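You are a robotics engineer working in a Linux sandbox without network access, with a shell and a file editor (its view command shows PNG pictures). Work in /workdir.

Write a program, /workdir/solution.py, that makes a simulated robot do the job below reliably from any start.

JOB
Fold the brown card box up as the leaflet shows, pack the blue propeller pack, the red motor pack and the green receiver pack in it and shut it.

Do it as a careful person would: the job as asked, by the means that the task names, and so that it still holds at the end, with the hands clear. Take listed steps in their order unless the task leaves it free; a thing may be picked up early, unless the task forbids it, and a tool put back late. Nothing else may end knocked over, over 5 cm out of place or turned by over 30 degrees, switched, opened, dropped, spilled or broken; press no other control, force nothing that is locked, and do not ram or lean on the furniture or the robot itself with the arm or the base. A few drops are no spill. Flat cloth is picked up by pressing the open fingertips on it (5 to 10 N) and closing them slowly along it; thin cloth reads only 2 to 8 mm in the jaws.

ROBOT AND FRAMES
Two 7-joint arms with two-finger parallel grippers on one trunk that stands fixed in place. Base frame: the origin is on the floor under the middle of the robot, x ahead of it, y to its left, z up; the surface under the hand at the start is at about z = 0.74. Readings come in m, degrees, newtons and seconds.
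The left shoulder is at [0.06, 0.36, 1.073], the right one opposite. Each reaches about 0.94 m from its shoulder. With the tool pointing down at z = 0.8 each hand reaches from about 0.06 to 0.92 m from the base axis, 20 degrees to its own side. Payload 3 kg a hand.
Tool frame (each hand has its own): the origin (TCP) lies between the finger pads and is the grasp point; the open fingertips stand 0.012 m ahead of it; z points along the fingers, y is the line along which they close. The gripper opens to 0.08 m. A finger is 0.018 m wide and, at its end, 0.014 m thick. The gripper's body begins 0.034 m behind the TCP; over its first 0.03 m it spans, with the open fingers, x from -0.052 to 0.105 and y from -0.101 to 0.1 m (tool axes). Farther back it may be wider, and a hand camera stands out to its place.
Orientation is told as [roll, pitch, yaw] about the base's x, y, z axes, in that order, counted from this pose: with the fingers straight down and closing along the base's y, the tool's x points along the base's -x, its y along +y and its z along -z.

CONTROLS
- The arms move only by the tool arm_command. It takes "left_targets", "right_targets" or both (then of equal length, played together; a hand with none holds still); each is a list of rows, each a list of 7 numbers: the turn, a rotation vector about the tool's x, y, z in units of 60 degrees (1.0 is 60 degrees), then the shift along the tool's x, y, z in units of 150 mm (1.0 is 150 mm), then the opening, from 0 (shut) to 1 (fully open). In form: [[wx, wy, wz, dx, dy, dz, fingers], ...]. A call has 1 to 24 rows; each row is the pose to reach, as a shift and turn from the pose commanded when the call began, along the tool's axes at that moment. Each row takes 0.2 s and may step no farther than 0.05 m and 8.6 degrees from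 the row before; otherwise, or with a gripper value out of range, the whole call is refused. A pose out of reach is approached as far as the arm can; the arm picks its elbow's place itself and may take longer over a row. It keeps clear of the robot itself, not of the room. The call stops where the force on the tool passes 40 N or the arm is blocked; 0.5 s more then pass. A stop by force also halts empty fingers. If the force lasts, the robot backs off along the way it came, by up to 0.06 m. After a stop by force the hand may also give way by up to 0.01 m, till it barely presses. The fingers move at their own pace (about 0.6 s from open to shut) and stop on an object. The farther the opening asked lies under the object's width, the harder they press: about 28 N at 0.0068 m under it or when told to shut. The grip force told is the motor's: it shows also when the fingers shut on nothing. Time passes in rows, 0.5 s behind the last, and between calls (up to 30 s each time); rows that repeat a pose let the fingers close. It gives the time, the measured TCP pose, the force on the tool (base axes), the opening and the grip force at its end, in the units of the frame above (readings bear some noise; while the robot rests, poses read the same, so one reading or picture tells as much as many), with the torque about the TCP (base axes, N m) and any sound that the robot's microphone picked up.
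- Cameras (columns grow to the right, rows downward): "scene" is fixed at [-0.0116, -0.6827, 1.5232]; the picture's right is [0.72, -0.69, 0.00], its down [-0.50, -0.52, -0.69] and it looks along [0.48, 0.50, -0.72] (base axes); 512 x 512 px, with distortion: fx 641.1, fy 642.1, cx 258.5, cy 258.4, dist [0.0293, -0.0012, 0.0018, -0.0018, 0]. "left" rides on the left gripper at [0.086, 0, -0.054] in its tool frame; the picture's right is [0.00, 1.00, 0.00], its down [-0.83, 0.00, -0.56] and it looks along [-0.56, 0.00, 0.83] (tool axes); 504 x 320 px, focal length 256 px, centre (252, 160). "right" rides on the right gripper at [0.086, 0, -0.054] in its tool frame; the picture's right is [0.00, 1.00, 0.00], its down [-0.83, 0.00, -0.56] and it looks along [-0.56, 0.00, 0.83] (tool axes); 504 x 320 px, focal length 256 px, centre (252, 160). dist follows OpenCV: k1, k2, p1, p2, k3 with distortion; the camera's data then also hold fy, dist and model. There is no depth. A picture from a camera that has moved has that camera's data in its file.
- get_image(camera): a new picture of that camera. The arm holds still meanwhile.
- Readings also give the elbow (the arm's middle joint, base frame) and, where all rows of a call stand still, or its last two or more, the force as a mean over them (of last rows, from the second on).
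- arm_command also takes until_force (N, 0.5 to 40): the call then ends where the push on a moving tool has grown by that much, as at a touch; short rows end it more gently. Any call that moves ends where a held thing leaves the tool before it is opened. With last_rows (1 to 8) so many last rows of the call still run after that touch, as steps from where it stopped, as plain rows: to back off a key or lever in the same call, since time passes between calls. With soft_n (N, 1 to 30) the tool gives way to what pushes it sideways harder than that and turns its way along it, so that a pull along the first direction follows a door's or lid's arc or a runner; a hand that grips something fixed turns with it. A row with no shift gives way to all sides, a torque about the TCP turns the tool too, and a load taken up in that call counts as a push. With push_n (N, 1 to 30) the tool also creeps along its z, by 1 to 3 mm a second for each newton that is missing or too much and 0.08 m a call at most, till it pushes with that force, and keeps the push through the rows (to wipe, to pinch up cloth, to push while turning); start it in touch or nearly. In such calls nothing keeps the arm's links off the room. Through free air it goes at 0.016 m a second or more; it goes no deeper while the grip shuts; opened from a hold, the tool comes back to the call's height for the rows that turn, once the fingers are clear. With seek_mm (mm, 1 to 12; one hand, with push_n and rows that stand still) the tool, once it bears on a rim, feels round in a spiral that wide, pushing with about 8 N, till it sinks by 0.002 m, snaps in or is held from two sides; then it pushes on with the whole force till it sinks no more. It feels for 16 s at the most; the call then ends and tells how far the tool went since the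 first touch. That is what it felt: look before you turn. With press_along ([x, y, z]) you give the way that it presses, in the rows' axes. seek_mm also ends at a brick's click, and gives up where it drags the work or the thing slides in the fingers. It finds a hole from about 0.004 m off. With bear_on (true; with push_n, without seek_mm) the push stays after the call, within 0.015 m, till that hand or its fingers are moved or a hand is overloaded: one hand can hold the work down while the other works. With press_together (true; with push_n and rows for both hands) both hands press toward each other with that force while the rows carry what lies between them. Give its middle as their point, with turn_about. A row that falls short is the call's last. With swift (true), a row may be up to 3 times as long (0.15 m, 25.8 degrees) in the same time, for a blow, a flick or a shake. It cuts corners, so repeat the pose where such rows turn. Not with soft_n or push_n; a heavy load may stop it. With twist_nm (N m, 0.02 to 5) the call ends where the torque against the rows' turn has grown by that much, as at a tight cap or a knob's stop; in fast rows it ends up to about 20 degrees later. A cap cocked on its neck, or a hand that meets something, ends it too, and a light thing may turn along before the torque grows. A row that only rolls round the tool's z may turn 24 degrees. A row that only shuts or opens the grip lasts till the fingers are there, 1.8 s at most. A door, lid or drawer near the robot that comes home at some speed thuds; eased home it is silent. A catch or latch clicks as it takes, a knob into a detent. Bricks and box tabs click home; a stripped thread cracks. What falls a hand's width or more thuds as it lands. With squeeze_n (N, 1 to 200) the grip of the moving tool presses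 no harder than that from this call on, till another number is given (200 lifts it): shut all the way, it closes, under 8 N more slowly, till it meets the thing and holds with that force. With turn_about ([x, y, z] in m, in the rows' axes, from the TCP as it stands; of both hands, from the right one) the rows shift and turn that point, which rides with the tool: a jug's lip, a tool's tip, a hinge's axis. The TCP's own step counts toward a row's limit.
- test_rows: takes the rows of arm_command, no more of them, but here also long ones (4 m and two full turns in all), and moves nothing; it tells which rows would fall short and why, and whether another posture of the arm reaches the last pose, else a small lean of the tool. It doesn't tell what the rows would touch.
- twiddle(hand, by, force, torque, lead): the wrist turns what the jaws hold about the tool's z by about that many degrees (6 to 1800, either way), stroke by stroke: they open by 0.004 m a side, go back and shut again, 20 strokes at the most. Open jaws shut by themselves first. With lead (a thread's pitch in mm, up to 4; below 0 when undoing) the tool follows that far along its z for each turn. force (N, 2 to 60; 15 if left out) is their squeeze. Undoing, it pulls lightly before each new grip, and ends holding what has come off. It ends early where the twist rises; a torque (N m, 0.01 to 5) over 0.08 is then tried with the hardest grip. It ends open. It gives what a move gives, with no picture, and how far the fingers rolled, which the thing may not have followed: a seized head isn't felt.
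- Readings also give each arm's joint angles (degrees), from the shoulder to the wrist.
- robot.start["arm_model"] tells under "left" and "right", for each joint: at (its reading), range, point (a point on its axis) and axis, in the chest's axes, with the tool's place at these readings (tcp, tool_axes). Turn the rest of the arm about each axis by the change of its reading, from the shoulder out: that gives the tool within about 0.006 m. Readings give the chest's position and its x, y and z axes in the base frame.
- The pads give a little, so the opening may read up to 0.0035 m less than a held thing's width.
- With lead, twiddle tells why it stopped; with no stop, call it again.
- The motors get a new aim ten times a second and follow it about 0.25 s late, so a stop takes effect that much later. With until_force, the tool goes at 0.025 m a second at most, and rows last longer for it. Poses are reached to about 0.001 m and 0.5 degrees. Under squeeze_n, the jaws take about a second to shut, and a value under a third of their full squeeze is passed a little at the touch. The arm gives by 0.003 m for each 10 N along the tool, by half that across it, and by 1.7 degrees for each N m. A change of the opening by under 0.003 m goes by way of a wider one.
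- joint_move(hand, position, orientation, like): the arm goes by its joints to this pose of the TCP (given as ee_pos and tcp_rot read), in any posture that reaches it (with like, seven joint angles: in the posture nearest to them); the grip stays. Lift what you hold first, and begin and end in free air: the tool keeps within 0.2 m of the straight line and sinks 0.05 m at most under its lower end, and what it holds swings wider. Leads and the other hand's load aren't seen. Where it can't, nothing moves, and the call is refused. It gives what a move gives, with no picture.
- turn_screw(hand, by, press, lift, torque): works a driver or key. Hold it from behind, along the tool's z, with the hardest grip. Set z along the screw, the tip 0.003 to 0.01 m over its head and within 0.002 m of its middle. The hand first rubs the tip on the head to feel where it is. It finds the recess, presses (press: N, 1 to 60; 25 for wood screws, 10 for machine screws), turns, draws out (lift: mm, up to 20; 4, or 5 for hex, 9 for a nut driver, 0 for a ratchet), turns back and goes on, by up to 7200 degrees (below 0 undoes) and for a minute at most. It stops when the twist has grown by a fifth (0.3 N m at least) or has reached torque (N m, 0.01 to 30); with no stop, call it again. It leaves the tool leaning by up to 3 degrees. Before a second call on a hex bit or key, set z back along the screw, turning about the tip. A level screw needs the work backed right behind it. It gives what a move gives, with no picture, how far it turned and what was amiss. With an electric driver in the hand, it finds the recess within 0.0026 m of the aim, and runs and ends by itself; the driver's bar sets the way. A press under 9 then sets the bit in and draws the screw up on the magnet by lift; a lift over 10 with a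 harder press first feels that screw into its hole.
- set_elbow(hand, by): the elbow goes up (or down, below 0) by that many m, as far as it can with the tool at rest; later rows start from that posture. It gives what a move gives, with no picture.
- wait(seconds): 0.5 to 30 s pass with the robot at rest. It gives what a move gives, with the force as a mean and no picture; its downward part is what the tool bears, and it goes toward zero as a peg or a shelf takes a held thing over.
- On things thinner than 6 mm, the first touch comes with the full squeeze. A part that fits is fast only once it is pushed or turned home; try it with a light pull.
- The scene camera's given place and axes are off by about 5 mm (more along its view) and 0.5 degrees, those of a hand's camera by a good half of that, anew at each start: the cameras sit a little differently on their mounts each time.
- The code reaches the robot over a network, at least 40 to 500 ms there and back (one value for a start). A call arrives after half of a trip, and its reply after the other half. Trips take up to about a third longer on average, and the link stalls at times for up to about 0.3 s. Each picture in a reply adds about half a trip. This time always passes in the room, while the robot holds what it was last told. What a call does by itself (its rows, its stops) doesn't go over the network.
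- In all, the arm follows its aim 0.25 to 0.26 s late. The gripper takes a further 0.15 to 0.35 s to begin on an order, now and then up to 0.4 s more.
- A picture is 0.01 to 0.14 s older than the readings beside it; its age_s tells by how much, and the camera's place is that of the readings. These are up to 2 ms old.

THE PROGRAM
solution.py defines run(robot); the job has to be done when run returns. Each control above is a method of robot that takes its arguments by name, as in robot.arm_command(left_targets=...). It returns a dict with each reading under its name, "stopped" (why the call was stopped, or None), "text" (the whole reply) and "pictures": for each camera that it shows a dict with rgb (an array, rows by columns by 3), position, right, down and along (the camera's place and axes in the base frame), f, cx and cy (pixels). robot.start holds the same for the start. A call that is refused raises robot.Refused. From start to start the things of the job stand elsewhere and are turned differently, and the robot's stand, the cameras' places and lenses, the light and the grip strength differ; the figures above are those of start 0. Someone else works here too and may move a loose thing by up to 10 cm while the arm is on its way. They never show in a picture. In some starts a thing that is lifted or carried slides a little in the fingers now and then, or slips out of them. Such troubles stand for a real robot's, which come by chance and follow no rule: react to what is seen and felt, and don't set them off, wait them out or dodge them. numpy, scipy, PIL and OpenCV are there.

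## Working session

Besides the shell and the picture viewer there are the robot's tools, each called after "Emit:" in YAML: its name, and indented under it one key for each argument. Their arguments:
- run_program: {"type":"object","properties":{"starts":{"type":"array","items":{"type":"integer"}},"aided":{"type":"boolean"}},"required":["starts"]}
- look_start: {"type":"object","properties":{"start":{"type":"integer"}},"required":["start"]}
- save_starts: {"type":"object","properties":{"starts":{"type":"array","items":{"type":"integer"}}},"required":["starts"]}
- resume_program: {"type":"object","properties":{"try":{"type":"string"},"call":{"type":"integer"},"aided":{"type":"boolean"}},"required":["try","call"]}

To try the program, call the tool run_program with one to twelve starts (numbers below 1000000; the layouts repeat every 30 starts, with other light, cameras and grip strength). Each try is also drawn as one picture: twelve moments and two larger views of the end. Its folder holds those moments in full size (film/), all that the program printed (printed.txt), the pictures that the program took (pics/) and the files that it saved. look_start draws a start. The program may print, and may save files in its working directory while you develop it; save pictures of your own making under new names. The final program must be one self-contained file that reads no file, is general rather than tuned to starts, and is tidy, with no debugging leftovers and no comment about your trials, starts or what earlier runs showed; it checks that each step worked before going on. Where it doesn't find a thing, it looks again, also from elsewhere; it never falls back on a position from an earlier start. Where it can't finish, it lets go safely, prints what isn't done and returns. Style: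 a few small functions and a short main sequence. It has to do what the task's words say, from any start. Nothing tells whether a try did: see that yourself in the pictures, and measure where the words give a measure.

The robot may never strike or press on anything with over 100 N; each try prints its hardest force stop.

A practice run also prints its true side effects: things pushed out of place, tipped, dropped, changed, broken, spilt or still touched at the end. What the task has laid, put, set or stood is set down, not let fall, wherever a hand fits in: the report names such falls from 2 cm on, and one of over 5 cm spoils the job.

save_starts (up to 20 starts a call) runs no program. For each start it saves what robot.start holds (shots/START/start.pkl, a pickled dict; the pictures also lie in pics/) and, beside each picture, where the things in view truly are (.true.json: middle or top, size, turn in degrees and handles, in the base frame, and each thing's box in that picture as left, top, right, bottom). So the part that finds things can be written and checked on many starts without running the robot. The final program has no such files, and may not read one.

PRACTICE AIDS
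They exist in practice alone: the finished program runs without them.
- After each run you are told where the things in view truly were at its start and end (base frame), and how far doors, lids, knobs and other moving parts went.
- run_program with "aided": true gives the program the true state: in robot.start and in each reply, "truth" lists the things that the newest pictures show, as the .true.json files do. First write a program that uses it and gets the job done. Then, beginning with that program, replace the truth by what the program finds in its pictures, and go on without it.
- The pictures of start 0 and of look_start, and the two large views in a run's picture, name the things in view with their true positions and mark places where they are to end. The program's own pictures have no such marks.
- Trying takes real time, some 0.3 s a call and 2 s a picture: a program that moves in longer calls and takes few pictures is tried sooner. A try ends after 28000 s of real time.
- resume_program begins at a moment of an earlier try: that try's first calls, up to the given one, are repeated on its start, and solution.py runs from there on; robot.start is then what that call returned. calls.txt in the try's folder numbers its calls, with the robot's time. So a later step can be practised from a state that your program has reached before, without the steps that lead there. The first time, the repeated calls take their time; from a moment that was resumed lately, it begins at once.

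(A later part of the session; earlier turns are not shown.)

```bash
cd /workdir; cat src/motion.py src/fold.py
```

```text
"""Fold a card mailer box, pack three packs in it and shut it.

Lengths are in mm and angles in degrees.  The box's own frame has its origin on the table under the
middle of the base, x across the box (away from the robot), y toward the front wall and z up.
"""
import re
from collections import Counter, namedtuple
from contextlib import suppress
from functools import partial
from itertools import product

import cv2
import numpy as np
from scipy.ndimage import gaussian_filter1d
from scipy.spatial.transform import Rotation

HANDS = ("left", "right")
DOWN = np.diag([-1.0, 1.0, -1.0])
TABLE, CLEAR = 740.0, 90.0
ARM_GIVE = np.array([0.15, 0.15, 0.3])
Pose = namedtuple("Pose", "place axes gap pace", defaults=[40.0])


class Trouble(Exception):
    """A step did not come out as it should."""


def vec(*values):
    return np.array(values, float)


def turn(axis, angle):
    return Rotation.from_euler(axis, angle, degrees=True).as_matrix()


def polar(radius, angle):
    return radius * vec(np.cos(np.radians(angle)), np.sin(np.radians(angle)))


# ---------------------------------------------------------------- arms

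class Arms:
    """Moves the hands through poses given in the base frame."""

    def __init__(self, robot):
        self.robot, self.reading, self.clicks = robot, robot.start, 0
        self.aim = {hand: self.pose(hand) for hand in HANDS}

    def note(self, reading):
        self.reading = reading
        self.clicks += reading["text"].count("click")

    def pose(self, hand):
        r = self.reading
        return Pose(1000 * vec(*r[hand + "_ee_pos"]), turn("xyz", r[hand + "_tcp_rot"]) @ DOWN,
                    float(np.clip(1000 * r[hand + "_gripper_width"], 0, 80)))

    def force(self, hand):
        return vec(*self.reading.get(hand + "_mean force", self.reading[hand + "_ft_force"]))

    def look(self, camera):
        return self.robot.get_image(camera=camera)["pictures"][camera]

    def between(self, paths):
        """Cuts the hands' ways into rows, so that both hands reach each of their poses together."""
        last, rows = {hand: self.aim[hand] for hand in paths}, {hand: [] for hand in paths}
        for index in range(max(map(len, paths.values()))):
            goals = {hand: path[min(index, len(path) - 1)] for hand, path in paths.items()}
            spins = {h: Rotation.from_matrix(last[h].axes.T @ goal.axes).as_rotvec() for h, goal in goals.items()}
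            count = max(max(1, np.linalg.norm(goal.place - last[h].place) / goal.pace, np.degrees(np.linalg.norm(spins[h])) / 8)
                        for h, goal in goals.items())
            for part in np.linspace(0, 1, int(np.ceil(count - 1e-6)) + 1)[1:]:
                for h, goal in goals.items():
                    rows[h].append(Pose(last[h].place + part * (goal.place - last[h].place),
                                        last[h].axes @ Rotation.from_rotvec(part * spins[h]).as_matrix(), goal.gap))
            last = goals
        return rows

    def row(self, hand, pose):
        start = self.aim[hand]
        spin = np.degrees(Rotation.from_matrix(start.axes.T @ pose.axes).as_rotvec())
        return [*(spin / 60).tolist(), *(start.axes.T @ (pose.place - start.place) / 150).tolist(), pose.gap / 80]

    def play(self, paths, limits):
        """Sends one call of rows and tells why it was stopped, if it was."""
        rows = {hand + "_targets": [self.row(hand, pose) for pose in path] for hand, path in paths.items()}
        self.note(self.robot.arm_command(**rows, **limits))
        self.aim.update({hand: path[-1] for hand, path in paths.items()})
        short = max(np.linalg.norm(self.pose(hand).place - self.aim[hand].place) for hand in paths) > 15
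        why = self.reading["stopped"] or ("out of reach" if short and "out of reach" in self.reading["text"] else None)
        if why:
            self.note(self.robot.wait(seconds=0.8))
        for hand in HANDS:
            pose, aim, force = self.pose(hand), self.aim[hand], self.force(hand)
            if why or np.linalg.norm(force) < 1.8 < np.linalg.norm(pose.place - aim.place):
                self.aim[hand] = Pose(pose.place - pose.axes @ (ARM_GIVE * (force @ pose.axes)), pose.axes, aim.gap)
        return why

    def move(self, rest=0, spare=2, **paths_and_limits):
        """Plays left=[poses] and right=[poses], each at its pace in mm a row, and tells why it was stopped, if it was.

        After a jolt that has passed, both hands take up their poses again and the move goes on.
        """
        limits = {k: v for k, v in paths_and_limits.items() if k not in HANDS}
        paths = self.between({h: p for h, p in paths_and_limits.items() if h in HANDS})
        paths = {h: p + p[-1:] * rest for h, p in paths.items()}
        for first in range(0, max(map(len, paths.values())), 24):
            before = {h: [self.aim[h]._replace(pace=3)] for h in HANDS}
            why = self.play({h: p[first:first + 24] for h, p in paths.items()}, limits)
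            if why and spare and re.search(r"held thing left|limit at 4. N", why):
                row = re.search(r"row (\d+)", why)
                reached = first + max(0, int(row[1]) - 2) if row else first
                again = {h: [p[reached]._replace(pace=3), *p[reached + 1:]] for h, p in paths.items()}
                return self.move(spare=spare - 1, **{**before, **again}, **limits)
            if why:
                return why
        return None

    def both(self, **paths_and_options):
        why = self.move(**paths_and_options)
        if why:
            raise Trouble(f"a move was stopped: {why}")

    def go(self, hand, *poses, **options):
        self.both(**{hand: poses}, **options)

    def shifted(self, hand, shift=(0, 0, 0), gap=None, pace=40):
        aim = self.aim[hand]
        return Pose(aim.place + shift, aim.axes, aim.gap if gap is None else gap, pace)

    def unwind(self, hand):
        """Brings an arm whose elbow has wandered to one side back to its first posture, with the hand where it is."""
        if abs(self.reading[hand + "_joint angles"][2]) > 45:
            with suppress(self.robot.Refused):
                self.note(self.robot.joint_move(hand=hand, position=self.reading[hand + "_ee_pos"], orientation=self.reading[hand + "_tcp_rot"],
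                                                like=self.robot.start[hand + "_joint angles"]))
                self.aim[hand] = self.pose(hand)

    def grip(self, hand, gap, squeeze=200):
        """Opens or shuts the fingers, waits till they are there or bear on something, and tells their opening."""
        for _ in range(3):
            self.go(hand, self.shifted(hand, gap=gap), rest=1, squeeze_n=squeeze)
            if abs(self.pose(hand).gap - gap) < 1.5 or (gap == 0 and self.reading[hand + "_gripper_force"] > 5):
                break
        return self.pose(hand).gap


class Frame:
    """A place and a turn on the table, with the size of what lies there; poses of the fingertips are told in it."""

    def __init__(self, x, y, yaw, size=(0, 0, 0)):
        self.origin, self.yaw, self.axes, self.size = vec(x, y, TABLE), yaw, turn("z", yaw), size

    def point(self, x, y, z=0.0):
        return self.origin + self.axes @ (x, y, z)

    def local(self, points):
        return (points - self.origin) @ self.axes

    def sub(self, x, y, yaw=0, size=(0, 0, 0)):
        return Frame(*self.point(x, y)[:2], self.yaw + yaw, size)

    def toward(self, other, part):
        return Frame(*(self.origin + part * (other.origin - self.origin))[:2], self.yaw + part * (other.yaw - self.yaw))

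    def tip(self, x, y, z, yaw=0, gap=0, lean=(0, 0), at=(0, 0), pace=40):
        """The pose that puts the point `at` of the fingertips' plane there; the wrist leans toward +x, +y."""
        axes = self.axes @ turn("y", lean[0]) @ turn("x", -lean[1]) @ turn("z", yaw) @ DOWN
        return Pose(self.point(x, y, z) - axes @ (*at, 12), axes, gap, pace)


# ---------------------------------------------------------------- folding

CARD, WALL, SIDE_X, WALL_Y, EAR_Y = 3.0, 51.0, 71.5, 86.5, 83.3
INNER_Y, LID, WING_X, WING, FLAP = 144.4, 162.9, 67.2, 43.3, 43.2
ACROSS = {"left": -90, "right": 90}
AWAY = {"left": 1, "right": -1}
OTHER = {"left": "right", "right": "left"}
LANE = {"left": 100, "right": -190}
SIDES, ENDS = ((1, "far"), (-1, "near")), ((1, "front"), (-1, "back"))
SHOULDER = {"left": (60, 360), "right": (60, -360)}
HIGH, GIVE, STARTED = 170.0, 0.37, 13
LEAFLET, TABLE_LEFT, TABLE_BACK = 420.0, 392.0, 185.0


def fingertips(pose):
    return pose.place + 12 * pose.axes[:, 2]


def level(pose, height):
    """The pose straight over or under this one with the fingertips at that height."""
    return pose._replace(place=pose.place + (0, 0, TABLE + height - fingertips(pose)[2]), pace=45)


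def raised(pose, height):
    return max(pose._replace(pace=45), level(pose, height), key=lambda choice: choice.place[2])


def drawn_in(box, pose):
    """The pose brought toward the robot till the wrist may rise without meeting the shelf over the table's back."""
    return pose._replace(place=pose.place - (max(0, pose.place[0] - box.origin[0] - 130), 0, 0))


def travel(arms, box, height=CLEAR, **goals):
    """Brings the hands up, apart and over their new poses, so that they only turn where they are clear of each other."""
    def aside(hand, pose):
        x, y, z = box.local(pose.place)
        return pose._replace(place=box.point(np.clip(x, -20, 80), AWAY[hand] * max(AWAY[hand] * y, abs(LANE[hand])), z))

    paths = {}
    for hand, goal in goals.items():
        low, goal = raised(arms.aim[hand], CLEAR), raised(goal, height)
        start = raised(drawn_in(box, low), height)
        paths[hand] = [arms.shifted(hand, (0, 0, 8), pace=8), low, drawn_in(box, low), start, aside(hand, start), aside(hand, goal), goal]
    arms.both(**paths)


def pinning(spot, z=CARD, gap=80, lean=-22):
    """The pose that touches the card at `spot` and height z, with the wrist leaning out of the way."""
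    return spot.tip(0, 0, z + 0.15 * abs(lean), 0, gap, (lean, 0))


def pin(arms, box, hand, touch, ready, force=(0, 0, 28), height=CLEAR):
    """Presses the box down at the pose `touch` till that hand bears `force`, while the other hand comes over the pose `ready`."""
    travel(arms, box, height, **{hand: touch, OTHER[hand]: ready})
    steps = ((25, 45), (4, 11), (-1, 1.3), (-GIVE * (force[2] - 7), 2.5))
    arms.go(hand, *[touch._replace(place=touch.place + (0, 0, z), pace=pace) for z, pace in steps], rest=2)
    for _ in range(4):
        excess = arms.force(hand) - force
        if (np.abs(excess) > (4, 4, 2.5)).any():
            arms.go(hand, arms.shifted(hand, GIVE * np.clip(excess, -10, 10) * (0.8, 0.8, 1)), rest=2)


def pin_end(arms, box, hand, y, ready, force=28, height=CLEAR, **how):
    pin(arms, box, hand, pinning(box.sub(0, y, ACROSS[hand]), **how), ready, (-2, 0, force), height)


def lowered(pose):
    return [pose._replace(place=pose.place + (0, 0, z), pace=pace) for z, pace in ((18, 45), (4, 8), (0, 2))]


def square_blank(arms, box, goal):
    """Pushes the flat blank sideways to `goal` by its edges, with one finger at each end."""
    front, back = (np.sign(goal.local(box.point(0, y))[0]) for y in (158, -325))
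    choices = [(69, -325, 0)] if back > 0 else [(-69, -325, 25), (-130, -105, 25)][:1 if box.fold["near side"] > STARTED else 2]
    spots = {"left": (front * (SIDE_X + 9), 158, -24 * (goal.local(box.point(0, 158))[0] > 40)),
             "right": max(choices, key=lambda spot: np.linalg.norm(box.point(*spot[:2])[:2] - SHOULDER["right"]))}
    starts = {hand: box.tip(x + 9 * np.sign(x), y + 5 * AWAY[hand], 1.5 + 0.155 * abs(lean), lean=(lean, 0))
              for hand, (x, y, lean) in spots.items()}
    travel(arms, box, **starts)
    arms.both(**{hand: lowered(start) for hand, start in starts.items()})
    arms.both(**{hand: [goal.tip(x, y, 1.5 + 0.155 * abs(lean), lean=(lean, 0), pace=8)] for hand, (x, y, lean) in spots.items()})


def shove_blank(arms, box, way):
    """Pushes the flat blank lengthwise by the end of its flap."""
    def fingers(y, z):
        return box.tip(0, y - WALL_Y - WALL - LID - FLAP, z, ACROSS["right"], 60, (0, -4), (-9, 0), 12)

    travel(arms, box, left=box.tip(0, 200, HIGH), right=fingers(-10, 0))
    arms.go("right", *lowered(fingers(-10, 2.5)), rest=1)
    height = 2.5
    for y in (*np.linspace(-6, way, 2 + int(way / 30)), way - 8):
        height += np.clip(max(TABLE + 1.3 - fingertips(arms.pose("right"))[2], GIVE * (arms.force("right")[2] - 3)), -1.5, 1.5)
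        arms.go("right", fingers(y, height), rest=1)


def lift_edge(arms, hand, hinge, finger, length, force):
    """Slides a fingertip up to a flat panel's free edge, pushes it toward its crease and lifts it by friction.

    `finger` makes a pose of the tip's distance from the crease and its height.  Tells whether the edge was felt up to the top.
    """
    def go(*steps):
        poses = [finger(x, z)._replace(pace=pace) for x, z, pace in steps]
        arms.go(hand, *[pose._replace(place=pose.place + (0, 0, low)) for pose in poses], rest=2)
        return arms.force(hand) @ hinge.axes

    depth, low = -7.5, 1.5
    push, _, bearing = go((length + 6, 20, 45), (length + 6, 3, 8), (length + 6, 0, 1.5))
    while push < force:
        depth, low = depth + 1.5, low + np.clip(max(GIVE * (bearing - 2.5), TABLE + 0.8 - fingertips(arms.pose(hand))[2]), -1.5, 1.5)
        if depth > 22:
            raise Trouble("the card's edge was not felt")
        push, _, bearing = go((length - depth, 0, 1.5))
    arc = [polar(length, tilt) - (depth - np.interp(tilt, (20, 50), (0, push / 3.5 - 2)), 0) for tilt in np.linspace(3, 50, 14)]
    return go(*[(x, z, 40) for x, z in arc])[0] > 3


def crack(arms, box, hand, touch, hinge, yaw, length, force):
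    """Starts a fold with the side of the shut fingers while the other hand pins the card, and tells whether it was felt to give."""
    def finger(x, z):
        return hinge.tip(x, 0, z, yaw, 0, (np.clip(z / 2 - 4, -2, 12), 0), (polar(9, yaw)[0], 0), 6)

    pin(arms, box, OTHER[hand], touch, finger(length + 6, 0), hinge.axes @ (-force / 3, 0, 30))
    felt = lift_edge(arms, hand, hinge, finger, length, force)
    arms.go(hand, *[finger(*polar(length, tilt) - (0, 2)) for tilt in np.linspace(50, 15, 7)], finger(length + 8, 10))
    return felt


def crack_across(arms, box, side, x, y, length):
    """Starts a fold at the far or the near side, pinning the card in line with the push."""
    if side > 0:
        return crack(arms, box, "right", pinning(box.sub(-35, y + 25), lean=-20), box.sub(x, y - 20), 0, length, 16)
    return crack(arms, box, "left", pinning(box.sub(35, y - 25), lean=25), box.sub(-x, y + 20, 180), 180, length, 16)


def crease(arms, box, hand, touch, side, hinge, y, length, angle, lean=0):
    """Folds a started panel at one side over to `angle` with a finger's pad, and lets it spring back."""
    def pad(x, z, pace=40):
        return box.tip(side * (hinge + x - 25), y, z + 0.15 * lean, ACROSS[hand], 50, (0, lean * AWAY[hand]), pace=pace)

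    def pushing(tilt, pace=8):
        along = polar(length - 1.2, tilt) - (0, 10.8) if tilt < 90 else polar(length - 12, tilt)
        return pad(*along + polar(CARD / 2, tilt - 90) + (0, CARD / 2), pace)

    pin(arms, box, OTHER[hand], touch, pad(length + 5, 0))
    arms.go(hand, pad(length + 5, 26), pad(length + 5, 7, 8))
    for part in np.array_split(np.arange(angle, 16, -8)[::-1], 2):
        arms.go(hand, *[pushing(tilt) for tilt in part], rest=1)
    arms.go(hand, pad(12, length - 8, 12), pad(12, 70))


def start_side(arms, box, side):
    return crack_across(arms, box, side, SIDE_X, 0, WALL)


def fold_side(arms, box, side):
    crease(arms, box, "left", pinning(box.sub(0, -155, ACROSS["right"])), side, SIDE_X, 20, WALL, 130)


def fold_ear(arms, box, side, end):
    """Sweeps one ear round and then pinches it toward its side wall, so that it comes to rest square."""
    def jaws(x, y, gap, z=35, pace=40):
        return box.tip(side * x, end * y, z, ACROSS[hand], gap, (0, 10 * AWAY[hand]), pace=pace)

    def behind(angle, z=35):
        hinge, radius = np.interp(angle, (110, 130), (78, SIDE_X)), np.interp(angle, (25, 70), (48, 40))
        along, facing = polar(1, 90 + angle), polar(1, angle)
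        x, y = (hinge, EAR_Y) + radius * along + (CARD / 2 + np.abs(facing) @ (7, 9)) * facing
        gap = np.interp(angle, (35, 88, 108, 128, 145, 165), (0, 60, 60, 46, 33, 20))
        return jaws(x + 7 + gap / 2, y, gap, z)

    hand, pinned = ("left", -155) if end > 0 else ("left", -250) if side < 0 else ("right", 177)
    pin_end(arms, box, OTHER[hand], pinned, jaws(117, 131, 0))
    arms.go(hand, jaws(117, 131, 0, pace=20), jaws(97, 131, 0, pace=10), *map(behind, (5, 20, 35, *np.linspace(41, 88, 9))), rest=2)
    arms.go(hand, *map(behind, np.linspace(94, 160, 12)), *[jaws(68, 47, gap) for gap in (20, 20, 15)], rest=2)
    arms.go(hand, *map(behind, np.linspace(155, 85, 8)), behind(85), behind(85, z=85))


def raise_front(arms, box):
    """Stands the front wall up by its far edge and lets it spring back."""
    def finger(y, z, lean=(0, 0), pace=8):
        return box.tip(0, y, z, ACROSS["left"], 0, lean, (-9, 0), pace)

    def around(radius, angle, lower=0):
        lean = np.interp(angle, (15, 45), (0, 24)), np.interp(angle, (25, 55, 95), (0, 17, 39))
        return finger(*(WALL_Y, CARD / 2 - lower) + polar(radius, angle), lean, 16)

    crack(arms, box, "left", pinning(box.sub(0, -26, ACROSS["right"]), lean=-10), box.sub(0, 133, 90), 180, 61, 8)
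    arms.go("left", finger(199, 7), finger(187, 10), *[around(np.interp(a, (15, 25, 40), (102, 98, 97)), a, 12) for a in range(17, 56, 3)], rest=1)
    arms.go("left", *[around(86, a) for a in range(54, 100, 5)], rest=1)
    arms.go("left", *[around(88, a) for a in (85, 70, 55)], finger(160, 60, (22, 16), 16), finger(186, 60, (18, 12), 16), finger(190, 110, (18, 8), 16))


def on_ears(box, angle, over=0, pace=4):
    """The right hand's pose on the two back ears when the side walls stand at that angle."""
    x, z = polar(42, angle) + polar(45, angle + 90)
    return box.tip(0, -84, z + over - np.interp(angle, (60, 90), (1.5, 3)), ACROSS["right"], 2 * (SIDE_X + x - 14), (0, -20), pace=pace)


def hold_sides(arms, box):
    """Draws both back ears down and together till the side walls stand upright."""
    arms.go("right", on_ears(box, 60, 16, 15), *[on_ears(box, angle) for angle in np.linspace(60, 90.5, 14)], rest=3)
    _, y, z = box.local(fingertips(arms.pose("right")))
    if arms.force("right")[2] < 6 or abs(z - 0.36 * (y + EAR_Y) - 45.4) > 2.5:
        raise Trouble("the side walls did not come upright")


def roll_front(arms, box):
    """Rolls the front wall over the ears and pinches its two halves together, while the right hand holds the side walls."""
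    def jaws(inner, outer, z, pace=8):
        return box.tip(0, (inner + outer) / 2, z, 0, outer - inner, pace=pace)

    def leading(y, z, pace=8):
        return jaws(y + 14, y + 74, z, pace)

    def closing(*steps):
        return [jaws(*step) for step in steps for _ in range(2)]

    def trailing(y, z, gap, lean, pace=8):
        return box.tip(0, y, z, 0, gap, (0, lean), (0, gap / 2), pace)

    travel(arms, box, 110, left=leading(190, 0), right=on_ears(box, 60))
    hold_sides(arms, box)
    if box.fold["wall top"] + box.fold["inner wall"] > 65:
        arms.go("left", trailing(150, 80, 80, 35, 30), trailing(135, 28, 80, 35, 15),
                *[trailing(*p) for p in ((120, 30, 80, 35), (100, 35, 76, 33), (89, 40, 62, 28), (92, 45, 55, 10))], rest=1)
    else:
        arms.go("left", leading(190, 52, 20), *[leading(*(WALL_Y, CARD / 2) + polar(max(89, 105 - a / 4), a)) for a in range(34, 91, 7)], rest=1)
        arms.go("left", *[leading(*p) for p in ((75, 90), (62, 89), (50, 87), (40, 83), (31, 76), (26, 68), (25, 61), (25, 56))], rest=1)
    arms.go("left", *closing((41.5, 95, 48), (45, 93, 41), (50, 91, 35), (54, 90, 28), (54, 90, 20), (54, 90, 12)), rest=2)
    arms.both(left=closing((59, 90, 12), (64, 90, 13), (69, 90, 15), (74, 90, 17), (78, 89, 19), (EAR_Y - 2, EAR_Y + 2, 19)),
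              right=[on_ears(box, 90.5, 3), on_ears(box, 88.5, 5.5)], rest=2)
    arms.go("right", on_ears(box, 88.5, 30, 8))


def lock_front(arms, box):
    """Rolls the front wall in and presses on it with the palm till both tabs click; the fingers' opening steers the tabs to their slots."""
    def press(gap, z):
        z = max(z, fingertips(arms.pose("left"))[2] - TABLE - 9)
        arms.move(left=[box.tip(0, EAR_Y, z, 0, gap, pace=2)], rest=3)

    roll_front(arms, box)
    for steps in (((8.6, 18), (8.6, 4), (8.6, -1)), ((13, 11), (4, 12), (7.8, 12), (7.8, 4), (7.8, -1)),
                  ((13, 11), (10, 6), (6, 5), (0, 4), (9, -1))) * 2:
        for step in steps:
            if arms.clicks < 2:
                press(*step)
    press(28, 8)
    if arms.clicks < 2:
        raise Trouble("the front wall's tabs did not click home")


def slide(arms, box, goal):
    """Draws the tray to `goal` by its front wall."""
    def jaws(frame, gap, pace=40):
        return frame.tip(0, EAR_Y, 30, 0, gap, pace=pace)

    travel(arms, box, left=jaws(box, 36))
    arms.go("left", jaws(box, 36, 15))
    if not 5 < arms.grip("left", 0, 15) < 16:
        raise Trouble("the front wall is not in the fingers")
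    arms.go("left", jaws(goal, 0, 12), rest=2)
    arms.grip("left", 36)


def start_wing(arms, box, side):
    return crack_across(arms, box, side, WING_X, -236, WING)


def fold_wing(arms, box, side):
    crease(arms, box, "left", pinning(box.sub(0, -330, ACROSS["right"]), gap=70), side, WING_X, -215, WING, 177, 17)


def lid_point(wall, lid, along, across=0):
    """Where (y, z) a point of the lid is, with the back wall and the lid folded by these angles."""
    y, z = (WALL_Y, CARD / 2) + polar(WALL, wall) + polar(along, wall + lid) + polar(across, wall + lid + 90)
    return -y, z


def lift_lid(arms, box):
    """Lifts the lid off the table by its far wing."""
    def jaws(angle, gap, across=14, pace=15):
        return box.tip(WING_X, *lid_point(angle, 0, 125, across), ACROSS["right"], gap, (0, angle - 20), pace=pace)

    pin_end(arms, box, "left", 76, jaws(0, 40), 26, z=54, lean=-30)
    arms.go("right", jaws(0, 40), rest=1)
    if not 1 < arms.grip("right", 0, 12) < 6:
        raise Trouble("the wing is not in the fingers")
    arms.go("right", *[jaws(angle, 0) for angle in (*range(4, 61, 4), 52, 44, 36, 28, 20)], rest=1)
    arms.grip("right", 30)
    arms.go("right", jaws(20, 30, CLEAR, 30))


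def raise_back(arms, box):
    """Takes the flap between the fingers, stands the back wall up by it and then creases it."""
    def fork(wall, lid, flap, heading, gap=6, out=-14, pace=15):
        y, z = lid_point(wall, lid, LID + polar(28, flap)[0], polar(28, flap)[1]) + polar(out, 180 - heading)
        return box.tip(30, y, z, 0, gap, (0, heading - 90), pace=pace)

    def turned(wall, lid, heading, **how):
        return fork(wall, lid, heading - wall - lid, heading, **how)

    wall, lid, flap = (box.fold[name] for name in ("back wall", "lid", "flap"))
    pin_end(arms, box, "left", 76, fork(wall, lid, flap, 55, 56, 70), 26, 140, z=54, lean=-36)
    arms.go("right", fork(wall, lid, flap, 55, 56, 70, 40), fork(wall, lid, flap, 55, 56), rest=1)
    arms.go("right", *[fork(wall + (45 - wall) * k, lid + (8 - lid) * k, flap, 55, 56 - 50 * k) for k in np.linspace(0, 1, 12)], rest=2)
    arms.go("right", *[turned(a, 10, max(55, a - 5)) for a in np.linspace(48, 92, 12)], rest=2)
    arms.go("right", *[turned(a, 8, 87 + (92 - a) * 0.62) for a in np.linspace(88, 24, 12)], rest=2)
    arms.go("right", *[turned(a, 8, 110) for a in (30, 36, 42, 48, 54)], rest=1)
    arms.go("right", *[turned(a, 4, a + 55) for a in (48, 42, 36)], turned(32, 2, 87, gap=50), rest=2)
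    arms.go("right", turned(32, 2, 87, gap=50, out=50, pace=30))


def on_lid(box, wall, lid, along=151, across=-CARD / 2, pace=16):
    """The right hand's pose with its fingertips on the outside of the lid."""
    return box.tip(0, *lid_point(wall, lid, along, across), ACROSS["right"], 64, (0, -50), (-9, 0), pace)


def swing_lid(arms, box):
    """Pushes the lid up and over with the right hand, and holds it ajar."""
    def pushing(swing, *place):
        lid = max(box.fold["lid"], np.interp(swing, (35, 65), (0, 10)), swing - 91)
        return on_lid(box, swing - lid, lid, *place)

    swing = box.fold["back wall"] + box.fold["lid"] - 8
    behind = pushing(swing + 8, 250, 25, 40)
    pin_end(arms, box, "left", 78, behind, 18, 180, z=54, lean=-38)
    arms.go("right", behind, pushing(swing, 215, -CARD / 2, 30), pushing(swing), rest=1)
    arms.go("right", *map(pushing, np.linspace(swing, 133, 24)), rest=1)
    arms.go("left", arms.shifted("left", box.axes @ (0, 8, 10), pace=6), arms.shifted("left", box.axes @ (0, 70, 30), pace=20),
            box.tip(0, 170, 150, 0, 34, (0, 34)))
    arms.go("right", *[pushing(swing)._replace(pace=8) for swing in np.linspace(137, 152, 5)], rest=1)


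def tuck_flap(arms, box):
    """Takes the lid over with the left hand, bends the flap in behind the front wall and presses the lid shut."""
    def astride(lid, flap, inner=(-25, -CARD / 2), pace=5):
        """One fingertip's edge is on the flap; the other is at `inner`, told along and into the lid from the flap's crease."""
        outer = polar(22, flap) + polar(CARD / 2, flap - 90)
        gap, tilt = np.linalg.norm(outer - inner), np.degrees(np.arctan2(*(outer - inner)[::-1]))
        return box.tip(0, *lid_point(90, lid, *outer + (LID, 0)), 0, gap, (0, tilt + lid - 90), (0, gap / 2), pace)

    def pressing(lid, lean, pace=3):
        gap = astride(lid, 106).gap
        return box.tip(0, *lid_point(90, lid, LID - 25, -CARD / 2), 0, gap, (0, lean), (0, -gap / 2), pace)

    def backing(away, z=47, pace=5):
        return box.tip(0, -WALL_Y - away, z, ACROSS["right"], 64, (0, -32), (-9, 0), pace)

    arms.go("left", astride(52, 49, (7, -17.5), 30), astride(62, 52, (-1, -13.5)), rest=1)
    arms.go("right", on_lid(box, 91, 61, 120, -20), backing(20, 117, 30), backing(20, pace=20), backing(0), rest=1)
    arms.go("left", *[astride(62, 52, inner) for inner in ((-3, -17), (-5, -20.5), (-8, -23), (-25, -10))], astride(62, 52), rest=1)
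    arms.go("left", *[astride(62 + 3 * k, 52 + 54 * k) for k in np.linspace(0.1, 1, 10)], rest=2)
    arms.go("left", *[astride(lid, 106, pace=3) for lid in (69, 73, 77)], rest=2)
    arms.go("left", pressing(78, 30), pressing(79.5, 24), pressing(82, 10), pressing(85, 0), pressing(89.3, -3, 2), rest=2)
    arms.both(left=[pressing(80, -3)], right=[backing(15, pace=3)])
```

```bash
cd /workdir; cat src/vision.py
```

```text
# ---------------------------------------------------------------- the box's shape

Panel = namedtuple("Panel", "parent pivot axis corners")


def mirrored(*half):
    return [*half, *[(-x, y) for x, y in half[::-1]]]


def cut_out():
    """The blank's panels as they lie flat, each with the crease that joins it to its parent."""
    def along(parent, y, *half):
        return Panel(parent, vec(0, y, CARD / 2), vec(np.sign(y), 0, 0), vec(*mirrored(*half)))

    lid, flap, top = -WALL_Y - WALL, -WALL_Y - WALL - LID, WALL_Y + WALL
    panels = {"base": along(None, 0, (SIDE_X, -WALL_Y), (SIDE_X, WALL_Y)),
              "front wall": along("base", WALL_Y, (72, WALL_Y), (72, top)),
              "wall top": along("front wall", top, (69, top), (69, INNER_Y)),
              "inner wall": along("wall top", INNER_Y, (69, INNER_Y), (66, 193.6), (56, 193.6), (56, 196.6), (23, 196.6), (23, 193.6)),
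              "back wall": along("base", -WALL_Y, (SIDE_X, -WALL_Y), (SIDE_X, lid)),
              "lid": along("back wall", lid, (68.4, lid), (68.4, flap)),
              "flap": along("lid", flap, (62.8, flap), (51, flap - FLAP))}
    wing = vec((WING_X, -144.5), (75, -147), (85, -153), (97, -168), (110.2, -191), (110.2, -277.8), (WING_X, -295))
    ear = vec((74.2, EAR_Y), (74.2, 142.5), (111, 142.5), (121, 122.5), (121, EAR_Y))
    wall = vec((SIDE_X, -84), (SIDE_X, 84), (SIDE_X + WALL, 84), (SIDE_X + WALL, -84))
    for side, name in SIDES:
        panels[f"{name} side"] = Panel("base", vec(side * SIDE_X, 0, CARD / 2), vec(0, -side, 0), wall * (side, 1))
        panels[f"{name} wing"] = Panel("lid", vec(side * WING_X, 0, CARD / 2), vec(0, -side, 0), wing * (side, 1))
        for end, part in ENDS:
            panels[f"{name} {part} ear"] = Panel(f"{name} side", vec(0, end * EAR_Y, CARD / 2), vec(end, 0, 0), ear * (side, end))
    return panels


PANELS = cut_out()
FOLDS = list(PANELS)[1:]


def placed(shape):
    """Each panel's axes and origin in the base frame, for a shape told as x, y, yaw and the angles of the folds."""
    places = {"base": (turn("z", shape[2]), vec(*shape[:2], TABLE))}
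    bends = Rotation.from_rotvec([np.radians(angle) * PANELS[name].axis for name, angle in zip(FOLDS, shape[3:])]).as_matrix()
    for name, bend in zip(FOLDS, bends):
        (axes, origin), pivot = places[PANELS[name].parent], PANELS[name].pivot
        places[name] = axes @ bend, origin + axes @ (pivot - bend @ pivot)
    return [np.array(part) for part in zip(*places.values())]


def rims():
    """Points along the panels' edges, each with its panel's number, its edge's way and the way out of the panel."""
    found = []
    for number, panel in enumerate(PANELS.values()):
        wound = np.sign(cv2.contourArea(np.float32(panel.corners), True))
        for start, end in zip(panel.corners, np.roll(panel.corners, -1, axis=0)):
            count, way = int(np.linalg.norm(end - start) / 5), (end - start) / np.linalg.norm(end - start)
            found += [(number, (*start + (end - start) * (k + 0.5) / count, CARD / 2), (*way, 0), (wound * way[1], -wound * way[0], 0))
                      for k in range(count if count > 1 else 0)]
    return [np.array(part) for part in zip(*found)]


def carried(places, panels, points):
    """Where points of the flat blank are once their panels are so placed."""
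    return np.einsum("nij,nj->ni", places[0][panels], points) + places[1][panels]


RIM_PANEL, RIM_POINT, RIM_WAY, RIM_OUT = rims()
FACES = [(number, np.c_[panel.corners, np.full(len(panel.corners), z)]) for number, panel in enumerate(PANELS.values()) for z in (0, CARD)]
CORNER, CORNER_PANEL = np.vstack([face for _, face in FACES]), np.concatenate([[number] * len(face) for number, face in FACES])
FACE_ENDS = np.cumsum([len(face) for _, face in FACES])[:-1]


# ---------------------------------------------------------------- seeing

Pack = namedtuple("Pack", "name size berth channel purity")
PACKS = (Pack("blue propeller pack", (84, 34, 18), (0, -38), 2, 0.27), Pack("red motor pack", (44, 40, 20), (33, 26), 0, 0.5),
         Pack("green receiver pack", (58, 34, 17), (-27, 26), 1, 0.2))
CREEPING = "far side", "near side", "back wall", "flap"
FINGER_ROWS, FLAT, MOUNT_SPREAD = 215, np.zeros(len(FOLDS)), vec(3, 3, 6, 0.3, 0.3, 0.3, 0.4)


def over_table(tan, brightness, brown):
    """How much redder each pixel is than the table at the same brightness, and how much redder card is."""
    def fit(offset, span):
        table = np.full(120, np.percentile(smooth, 6) + offset)
        for _ in range(6):
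            above = smooth - table[at]
            card = above > span / 2
            span = np.clip((above @ card + 0.06) / (card.sum() + 1) - above @ ~card / ((~card).sum() + 1), 0.035, 0.08)
            table += gaussian_filter1d(np.bincount(at, above - span * card, 120), 1.5) / counts
        return np.abs(above - span * card).mean() - offset / 200, tan - table[levels], span

    levels = np.int32(20 * brightness)
    smooth, at = cv2.blur(tan, (5, 5))[brown][::7], levels[brown][::7]
    counts = gaussian_filter1d(np.bincount(at, minlength=120) + 1.0, 1.5)
    return min(fit(0.01, 0.06), fit(-0.01, 0.045), key=lambda result: result[0])[1:]


class View:
    """A hand camera's picture.  Card is told from the table by its redder tan; `card` is 1 on it and 0 off it."""

    def __init__(self, camera, picture, error):
        self.camera, self.rgb, self.focal = camera, np.asarray(picture["rgb"]), picture["f"]
        self.centre = vec(picture["cx"], picture["cy"]) - 0.5
        self.told = 1000 * vec(*picture["position"]), vec(picture["right"], picture["down"], picture["along"]).T
        self.mount(error)
        red, green, blue = np.log(cv2.GaussianBlur(np.float32(self.rgb) + 2, (0, 0), 0.8)).transpose(2, 0, 1)
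        warmth, tan = green - blue, red - 1.3 * green + 0.3 * blue
        warmth -= np.percentile(warmth, 70)
        brown = (np.abs(warmth) < 0.1) & (np.abs(tan - np.median(tan[np.abs(warmth) < 0.1])) < 0.12) & (self.rgb[..., 0] < 250)
        tan, span = over_table(tan, green, cv2.erode(np.uint8(brown), np.ones((9, 9))) > 0)
        self.warm = np.clip(0.5 + (warmth + 0.14) / 0.12, 0, 1)
        self.card = np.clip(tan / span, 0, 1) * self.warm
        hidden = (np.abs(tan) > 0.22) | (self.warm < 0.5) & (np.arange(len(tan)) > FINGER_ROWS)[:, None]
        self.seen = 1 - cv2.dilate(cv2.medianBlur(np.float32(hidden), 3), np.ones((5, 5)))
        self.votes = ((self.card - 0.5) * self.seen)[::2, ::2].copy()

    def mount(self, error):
        """Corrects the camera's place by a shift and a turn in its own axes."""
        place, axes = self.told
        self.place, self.axes = place + axes @ error[:3], axes @ Rotation.from_rotvec(np.radians(error[3:6])).as_matrix()

    def pixels(self, points):
        local = (points - self.place) @ self.axes
        return self.centre + self.focal * local[..., :2] / np.maximum(local[..., 2:], 20)

    def on_plane(self, pixels, height):
        rays = np.c_[(pixels - self.centre) / self.focal, np.ones(len(pixels))] @ self.axes.T
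        return (self.place + rays * (TABLE + height - self.place[2]) / rays[:, 2:])[:, :2]

    def silhouette(self, places, scale=1):
        mask = np.zeros(self.card[::scale, ::scale].shape, np.uint8)
        for corners in np.split(np.int32(16 / scale * self.pixels(carried(places, CORNER_PANEL, CORNER)) + 0.5), FACE_ENDS):
            cv2.fillPoly(mask, [corners], 1, shift=4)
        return mask


def sample(picture, pixels):
    return cv2.remap(np.float32(picture), np.float32(pixels), None, cv2.INTER_LINEAR)


def agreement(views, shape):
    """How much more card than other things the shape covers in the pictures."""
    places = placed(shape)
    return sum(view.votes[view.silhouette(places, 2) > 0].sum() for view in views)


def edges(view, shape, reach):
    """Pairs the points on the shape's silhouette with the card's edge in the picture; also tells how many there were to pair."""
    places = placed(shape)
    eye = np.einsum("nji,nj->ni", places[0][RIM_PANEL], view.place - carried(places, RIM_PANEL, RIM_POINT))
    points = RIM_POINT - np.outer(np.sign((eye * RIM_OUT).sum(axis=1) * eye[:, 2]), (0, 0, CARD / 2))
    at, ahead = (view.pixels(carried(places, RIM_PANEL, points + shift)) for shift in (0, RIM_WAY))
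    way = (ahead - at) / np.maximum(np.linalg.norm(ahead - at, axis=1, keepdims=True), 1e-6)
    across, steps = way[:, ::-1] * (1, -1), np.arange(-reach - 3, reach + 3.1, 0.5)
    mask = sample(view.silhouette(places), at[:, None] + across[:, None] * vec(-5, -2.2, 2.2, 5)[:, None]) > 0.5
    flip = mask[:, :2].all(axis=1) * 1.0 * ~mask[:, 2:].any(axis=1) - mask[:, 2:].all(axis=1) * 1.0 * ~mask[:, :2].any(axis=1)
    out = across * flip[:, None]
    line = at[:, None] + out[:, None] * steps[:, None]
    profile = gaussian_filter1d(np.mean([sample(view.card, line + k * way[:, None]) for k in (-1.5, 0, 1.5)], axis=0), 1.5, axis=1)
    fall = profile[:, :-10] - profile[:, 10:]
    best, rows = fall[:, 1:-1].argmax(axis=1) + 1, np.arange(len(at))
    weights = np.maximum(fall - 0.6 * fall[rows, best, None], 0) * (np.abs(np.arange(fall.shape[1]) - best[:, None]) < 6) + 1e-9
    found = at + out * (weights @ steps[5:-5] / weights.sum(axis=1))[:, None]
    visible = (flip != 0) & (sample(view.seen, line[:, 4:-4]).min(axis=1) > 0.9)
    kept = visible & (fall[rows, best] > 0.33)
    return RIM_PANEL[kept], points[kept], found[kept], out[kept], visible.sum()


def refine(views, shape, mounts, fold_spread, mount_spread=0 * MOUNT_SPREAD):
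    """Fits the shape, and the cameras' mounts if they have any spread, to the card's edges.

    Returns both, and the part of the silhouette that lies on an edge.
    """
    scale = np.r_[20, 20, 10, fold_spread, np.tile(mount_spread, len(HANDS))]
    start, free = np.r_[shape, mounts.ravel()], np.flatnonzero(scale)

    def unpack(change):
        values = start.copy()
        values[free] += change * scale[free]
        for view in views:
            view.mount(values[len(shape):].reshape(mounts.shape)[HANDS.index(view.camera)])
        return values[:len(shape)], values[len(shape):].reshape(mounts.shape)

    def misses(change):
        shape, mounts = unpack(change)
        places = placed(shape)
        return np.concatenate([((view.pixels(carried(places, panels, points)) - found) * out).sum(axis=1) + mounts[HANDS.index(view.camera), 6]
                               for view, (panels, points, found, out, _) in zip(views, pairs)])

    change = np.zeros(len(free))
    for reach, slack in ((8, 3), (4, 1.5), (3, 0.8), (2, 0.6)):
        pairs = [edges(view, unpack(change)[0], reach) for view in views]
        for _ in range(2):
            miss = misses(change)
            slopes = np.stack([(misses(change + 0.01 * unit) - miss) / 0.01 for unit in np.eye(len(free))], axis=1)
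            weighted = slopes.T / (1 + (miss / slack) ** 2) / 2
            change -= np.linalg.solve(weighted @ slopes + np.eye(len(free)), weighted @ miss + change)
    return *unpack(change), np.sum(np.abs(misses(change)) < 1.5) / max(40, sum(pair[-1] for pair in pairs))


def climb(score, start, steps, halvings):
    """Changes one value at a time by ever smaller steps as long as the score grows."""
    best, top = start, score(start)
    for part in 0.5 ** np.arange(halvings):
        moved = True
        while moved:
            moved = False
            for index, sign in product(np.flatnonzero(steps), (1, -1)):
                trial = best + sign * part * steps * (np.arange(len(best)) == index)
                if (value := score(trial)) > top:
                    best, top, moved = trial, value, True
    return best


def find_shape(views, guesses, loose):
    """The shape near one of the guesses that covers the card best, with a liking for the first; only `loose` folds may change."""
    def score(guess, shape):
        return agreement(views, shape) - 0.4 * np.abs(shape - guess)[3:].sum() - 1e6 * (shape[3:].min() < -6)

    found = []
    for guess in guesses:
        moved = climb(partial(score, guess), guess, np.r_[24, 24, 6, FLAT], 3)
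        found.append(climb(partial(score, guess), moved, np.r_[4, 4, 1, 16 * loose], 4))
    return max(found, key=partial(score, guesses[0]))


def search(views, shape, reach):
    """The likeliest few places of the box round about the given one."""
    shifts = np.arange(-reach, reach + 1, 45)
    places = [shape + np.r_[x, y, yaw, 0 * shape[3:]] for x, y, yaw in product(shifts, shifts, (-30, -15, 0, 15, 30))]
    return sorted(places, key=partial(agreement, views))[-3:]


def find_leaflet(views):
    """The middle of the leaflet's foot, where the table meets white paper along a straight line."""
    grid = np.dstack(np.broadcast_arrays(*np.meshgrid(np.arange(440, 800, 1.5), np.arange(-600, 300, 3)), TABLE + CARD))
    edge = 0
    for view in views:
        grey = sample(1 - view.warm, view.pixels(grid))
        warm = sample(view.warm, view.pixels(grid))
        edge = np.maximum(edge, np.roll(warm, 2, axis=1) * np.roll(grey, -2, axis=1))
    length = cv2.GaussianBlur(cv2.blur(edge, (1, int(LEAFLET / 3)), borderType=cv2.BORDER_CONSTANT), (0, 0), 1.5)
    return Frame(*grid[np.unravel_index(length.argmax(), length.shape)][:2], 0) if length.max() > 0.3 else None


def pack_spots(view, pack):
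    """The places where a blob of the pack's colour stands on a footprint of its size, each with its misfit."""
    rgb = cv2.GaussianBlur(np.float32(view.rgb), (0, 0), 0.6) + 4
    own, others = rgb[..., pack.channel], np.delete(rgb, pack.channel, axis=2).max(axis=2)
    mask = cv2.morphologyEx(np.uint8(1 - others / own > pack.purity), cv2.MORPH_CLOSE, np.ones((5, 5)))
    for blob in cv2.findContours(mask, cv2.RETR_EXTERNAL, cv2.CHAIN_APPROX_SIMPLE)[0]:
        hull = cv2.convexHull(blob)[:, 0]
        if cv2.contourArea(hull) < 120 or hull.min() < 1 or (hull.max(axis=0) + 2 > mask.shape[::-1]).any():
            continue
        length, width, height = pack.size
        for size, doubt in ((pack.size, 0), ((length, height, width), 2)):
            area, foot = cv2.intersectConvexConvex(*[np.float32(view.on_plane(hull, z)) for z in (1, size[2] + 1)])
            if area > 100:
                (x, y), sides, yaw = cv2.minAreaRect(foot)
                spot = Frame(x, y, yaw + 90 * (sides[1] > sides[0]), size=size)
                yield np.abs(np.sort(sides)[::-1] + 2 - size[:2]).max() + doubt + 20 * max(0, 0.85 - area / np.prod(sides)), spot


class Eyes:
    """Keeps track of the box, its folds, the packs and the leaflet with the two hand cameras."""

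    def __init__(self, arms):
        self.arms, self.mounts = arms, np.zeros((len(HANDS), len(MOUNT_SPREAD)))
        self.packs, self.hindered, self.leaflet = {}, Counter(), None
        self.believe(np.r_[450, -120, 0, FLAT])

    def believe(self, shape):
        self.shape, self.box = shape, Frame(*shape[:3])
        self.box.fold = dict(zip(FOLDS, shape[3:]))

    def folded(self, angles):
        return np.r_[self.shape[:3], list({**self.box.fold, **angles}.values())]

    def views(self, cameras=HANDS):
        return [View(camera, self.arms.look(camera), self.mounts[HANDS.index(camera)]) for camera in cameras]

    def find_things(self, views):
        """Finds the flat blank, the leaflet and the packs, sets the cameras' mounts right, and tells whether all views agree."""
        rough = find_shape(views, search(views, self.shape, 180), FLAT)
        shape, mounts, fit = refine(views, rough, np.zeros_like(self.mounts), FLAT, MOUNT_SPREAD)
        self.leaflet = find_leaflet(views)
        if fit < 0.85 or not self.leaflet:
            return False
        self.mounts = mounts
        self.believe(shape)
        self.see_packs(views)
        return True

    def see_box(self, expect, cameras=HANDS):
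        """Looks at the box after a step that was to bring the folds in `expect` to those angles, and tells whether it was found."""
        views = self.views(cameras)
        worked = np.array([name in expect for name in FOLDS])
        spread = 3 * (worked | np.isin(FOLDS, CREEPING) & (self.shape[3:] > 25))
        guesses = [self.folded(expect), self.shape]
        shape, _, fit = refine(views, find_shape(views, guesses, worked), self.mounts, spread)
        if fit < 0.7:
            guesses = [shape, *search(views, guesses[0], 135), *search(views, guesses[1], 135)]
            anew, _, better = refine(views, find_shape(views, guesses, FLAT + 1), self.mounts, FLAT + 3)
            shape, fit = (anew, better) if better > 0.72 else (shape, fit)
        if fit > 0.6:
            self.believe(np.r_[shape[:3], np.maximum(shape[3:], 0)])
            self.see_packs(views)
        return fit > 0.6

    def see_packs(self, views):
        """Notes where the packs are that these views show whole, and returns those packs."""
        seen = {}
        for pack in PACKS:
            misfit, spot = min((found for view in views for found in pack_spots(view, pack)), key=lambda found: found[0], default=(99, None))
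            if misfit < 5.5:
                seen[pack] = spot
        self.packs.update(seen)
        return seen

    def see_pack(self, pack):
        return pack in self.see_packs(self.views(["left"]))
```

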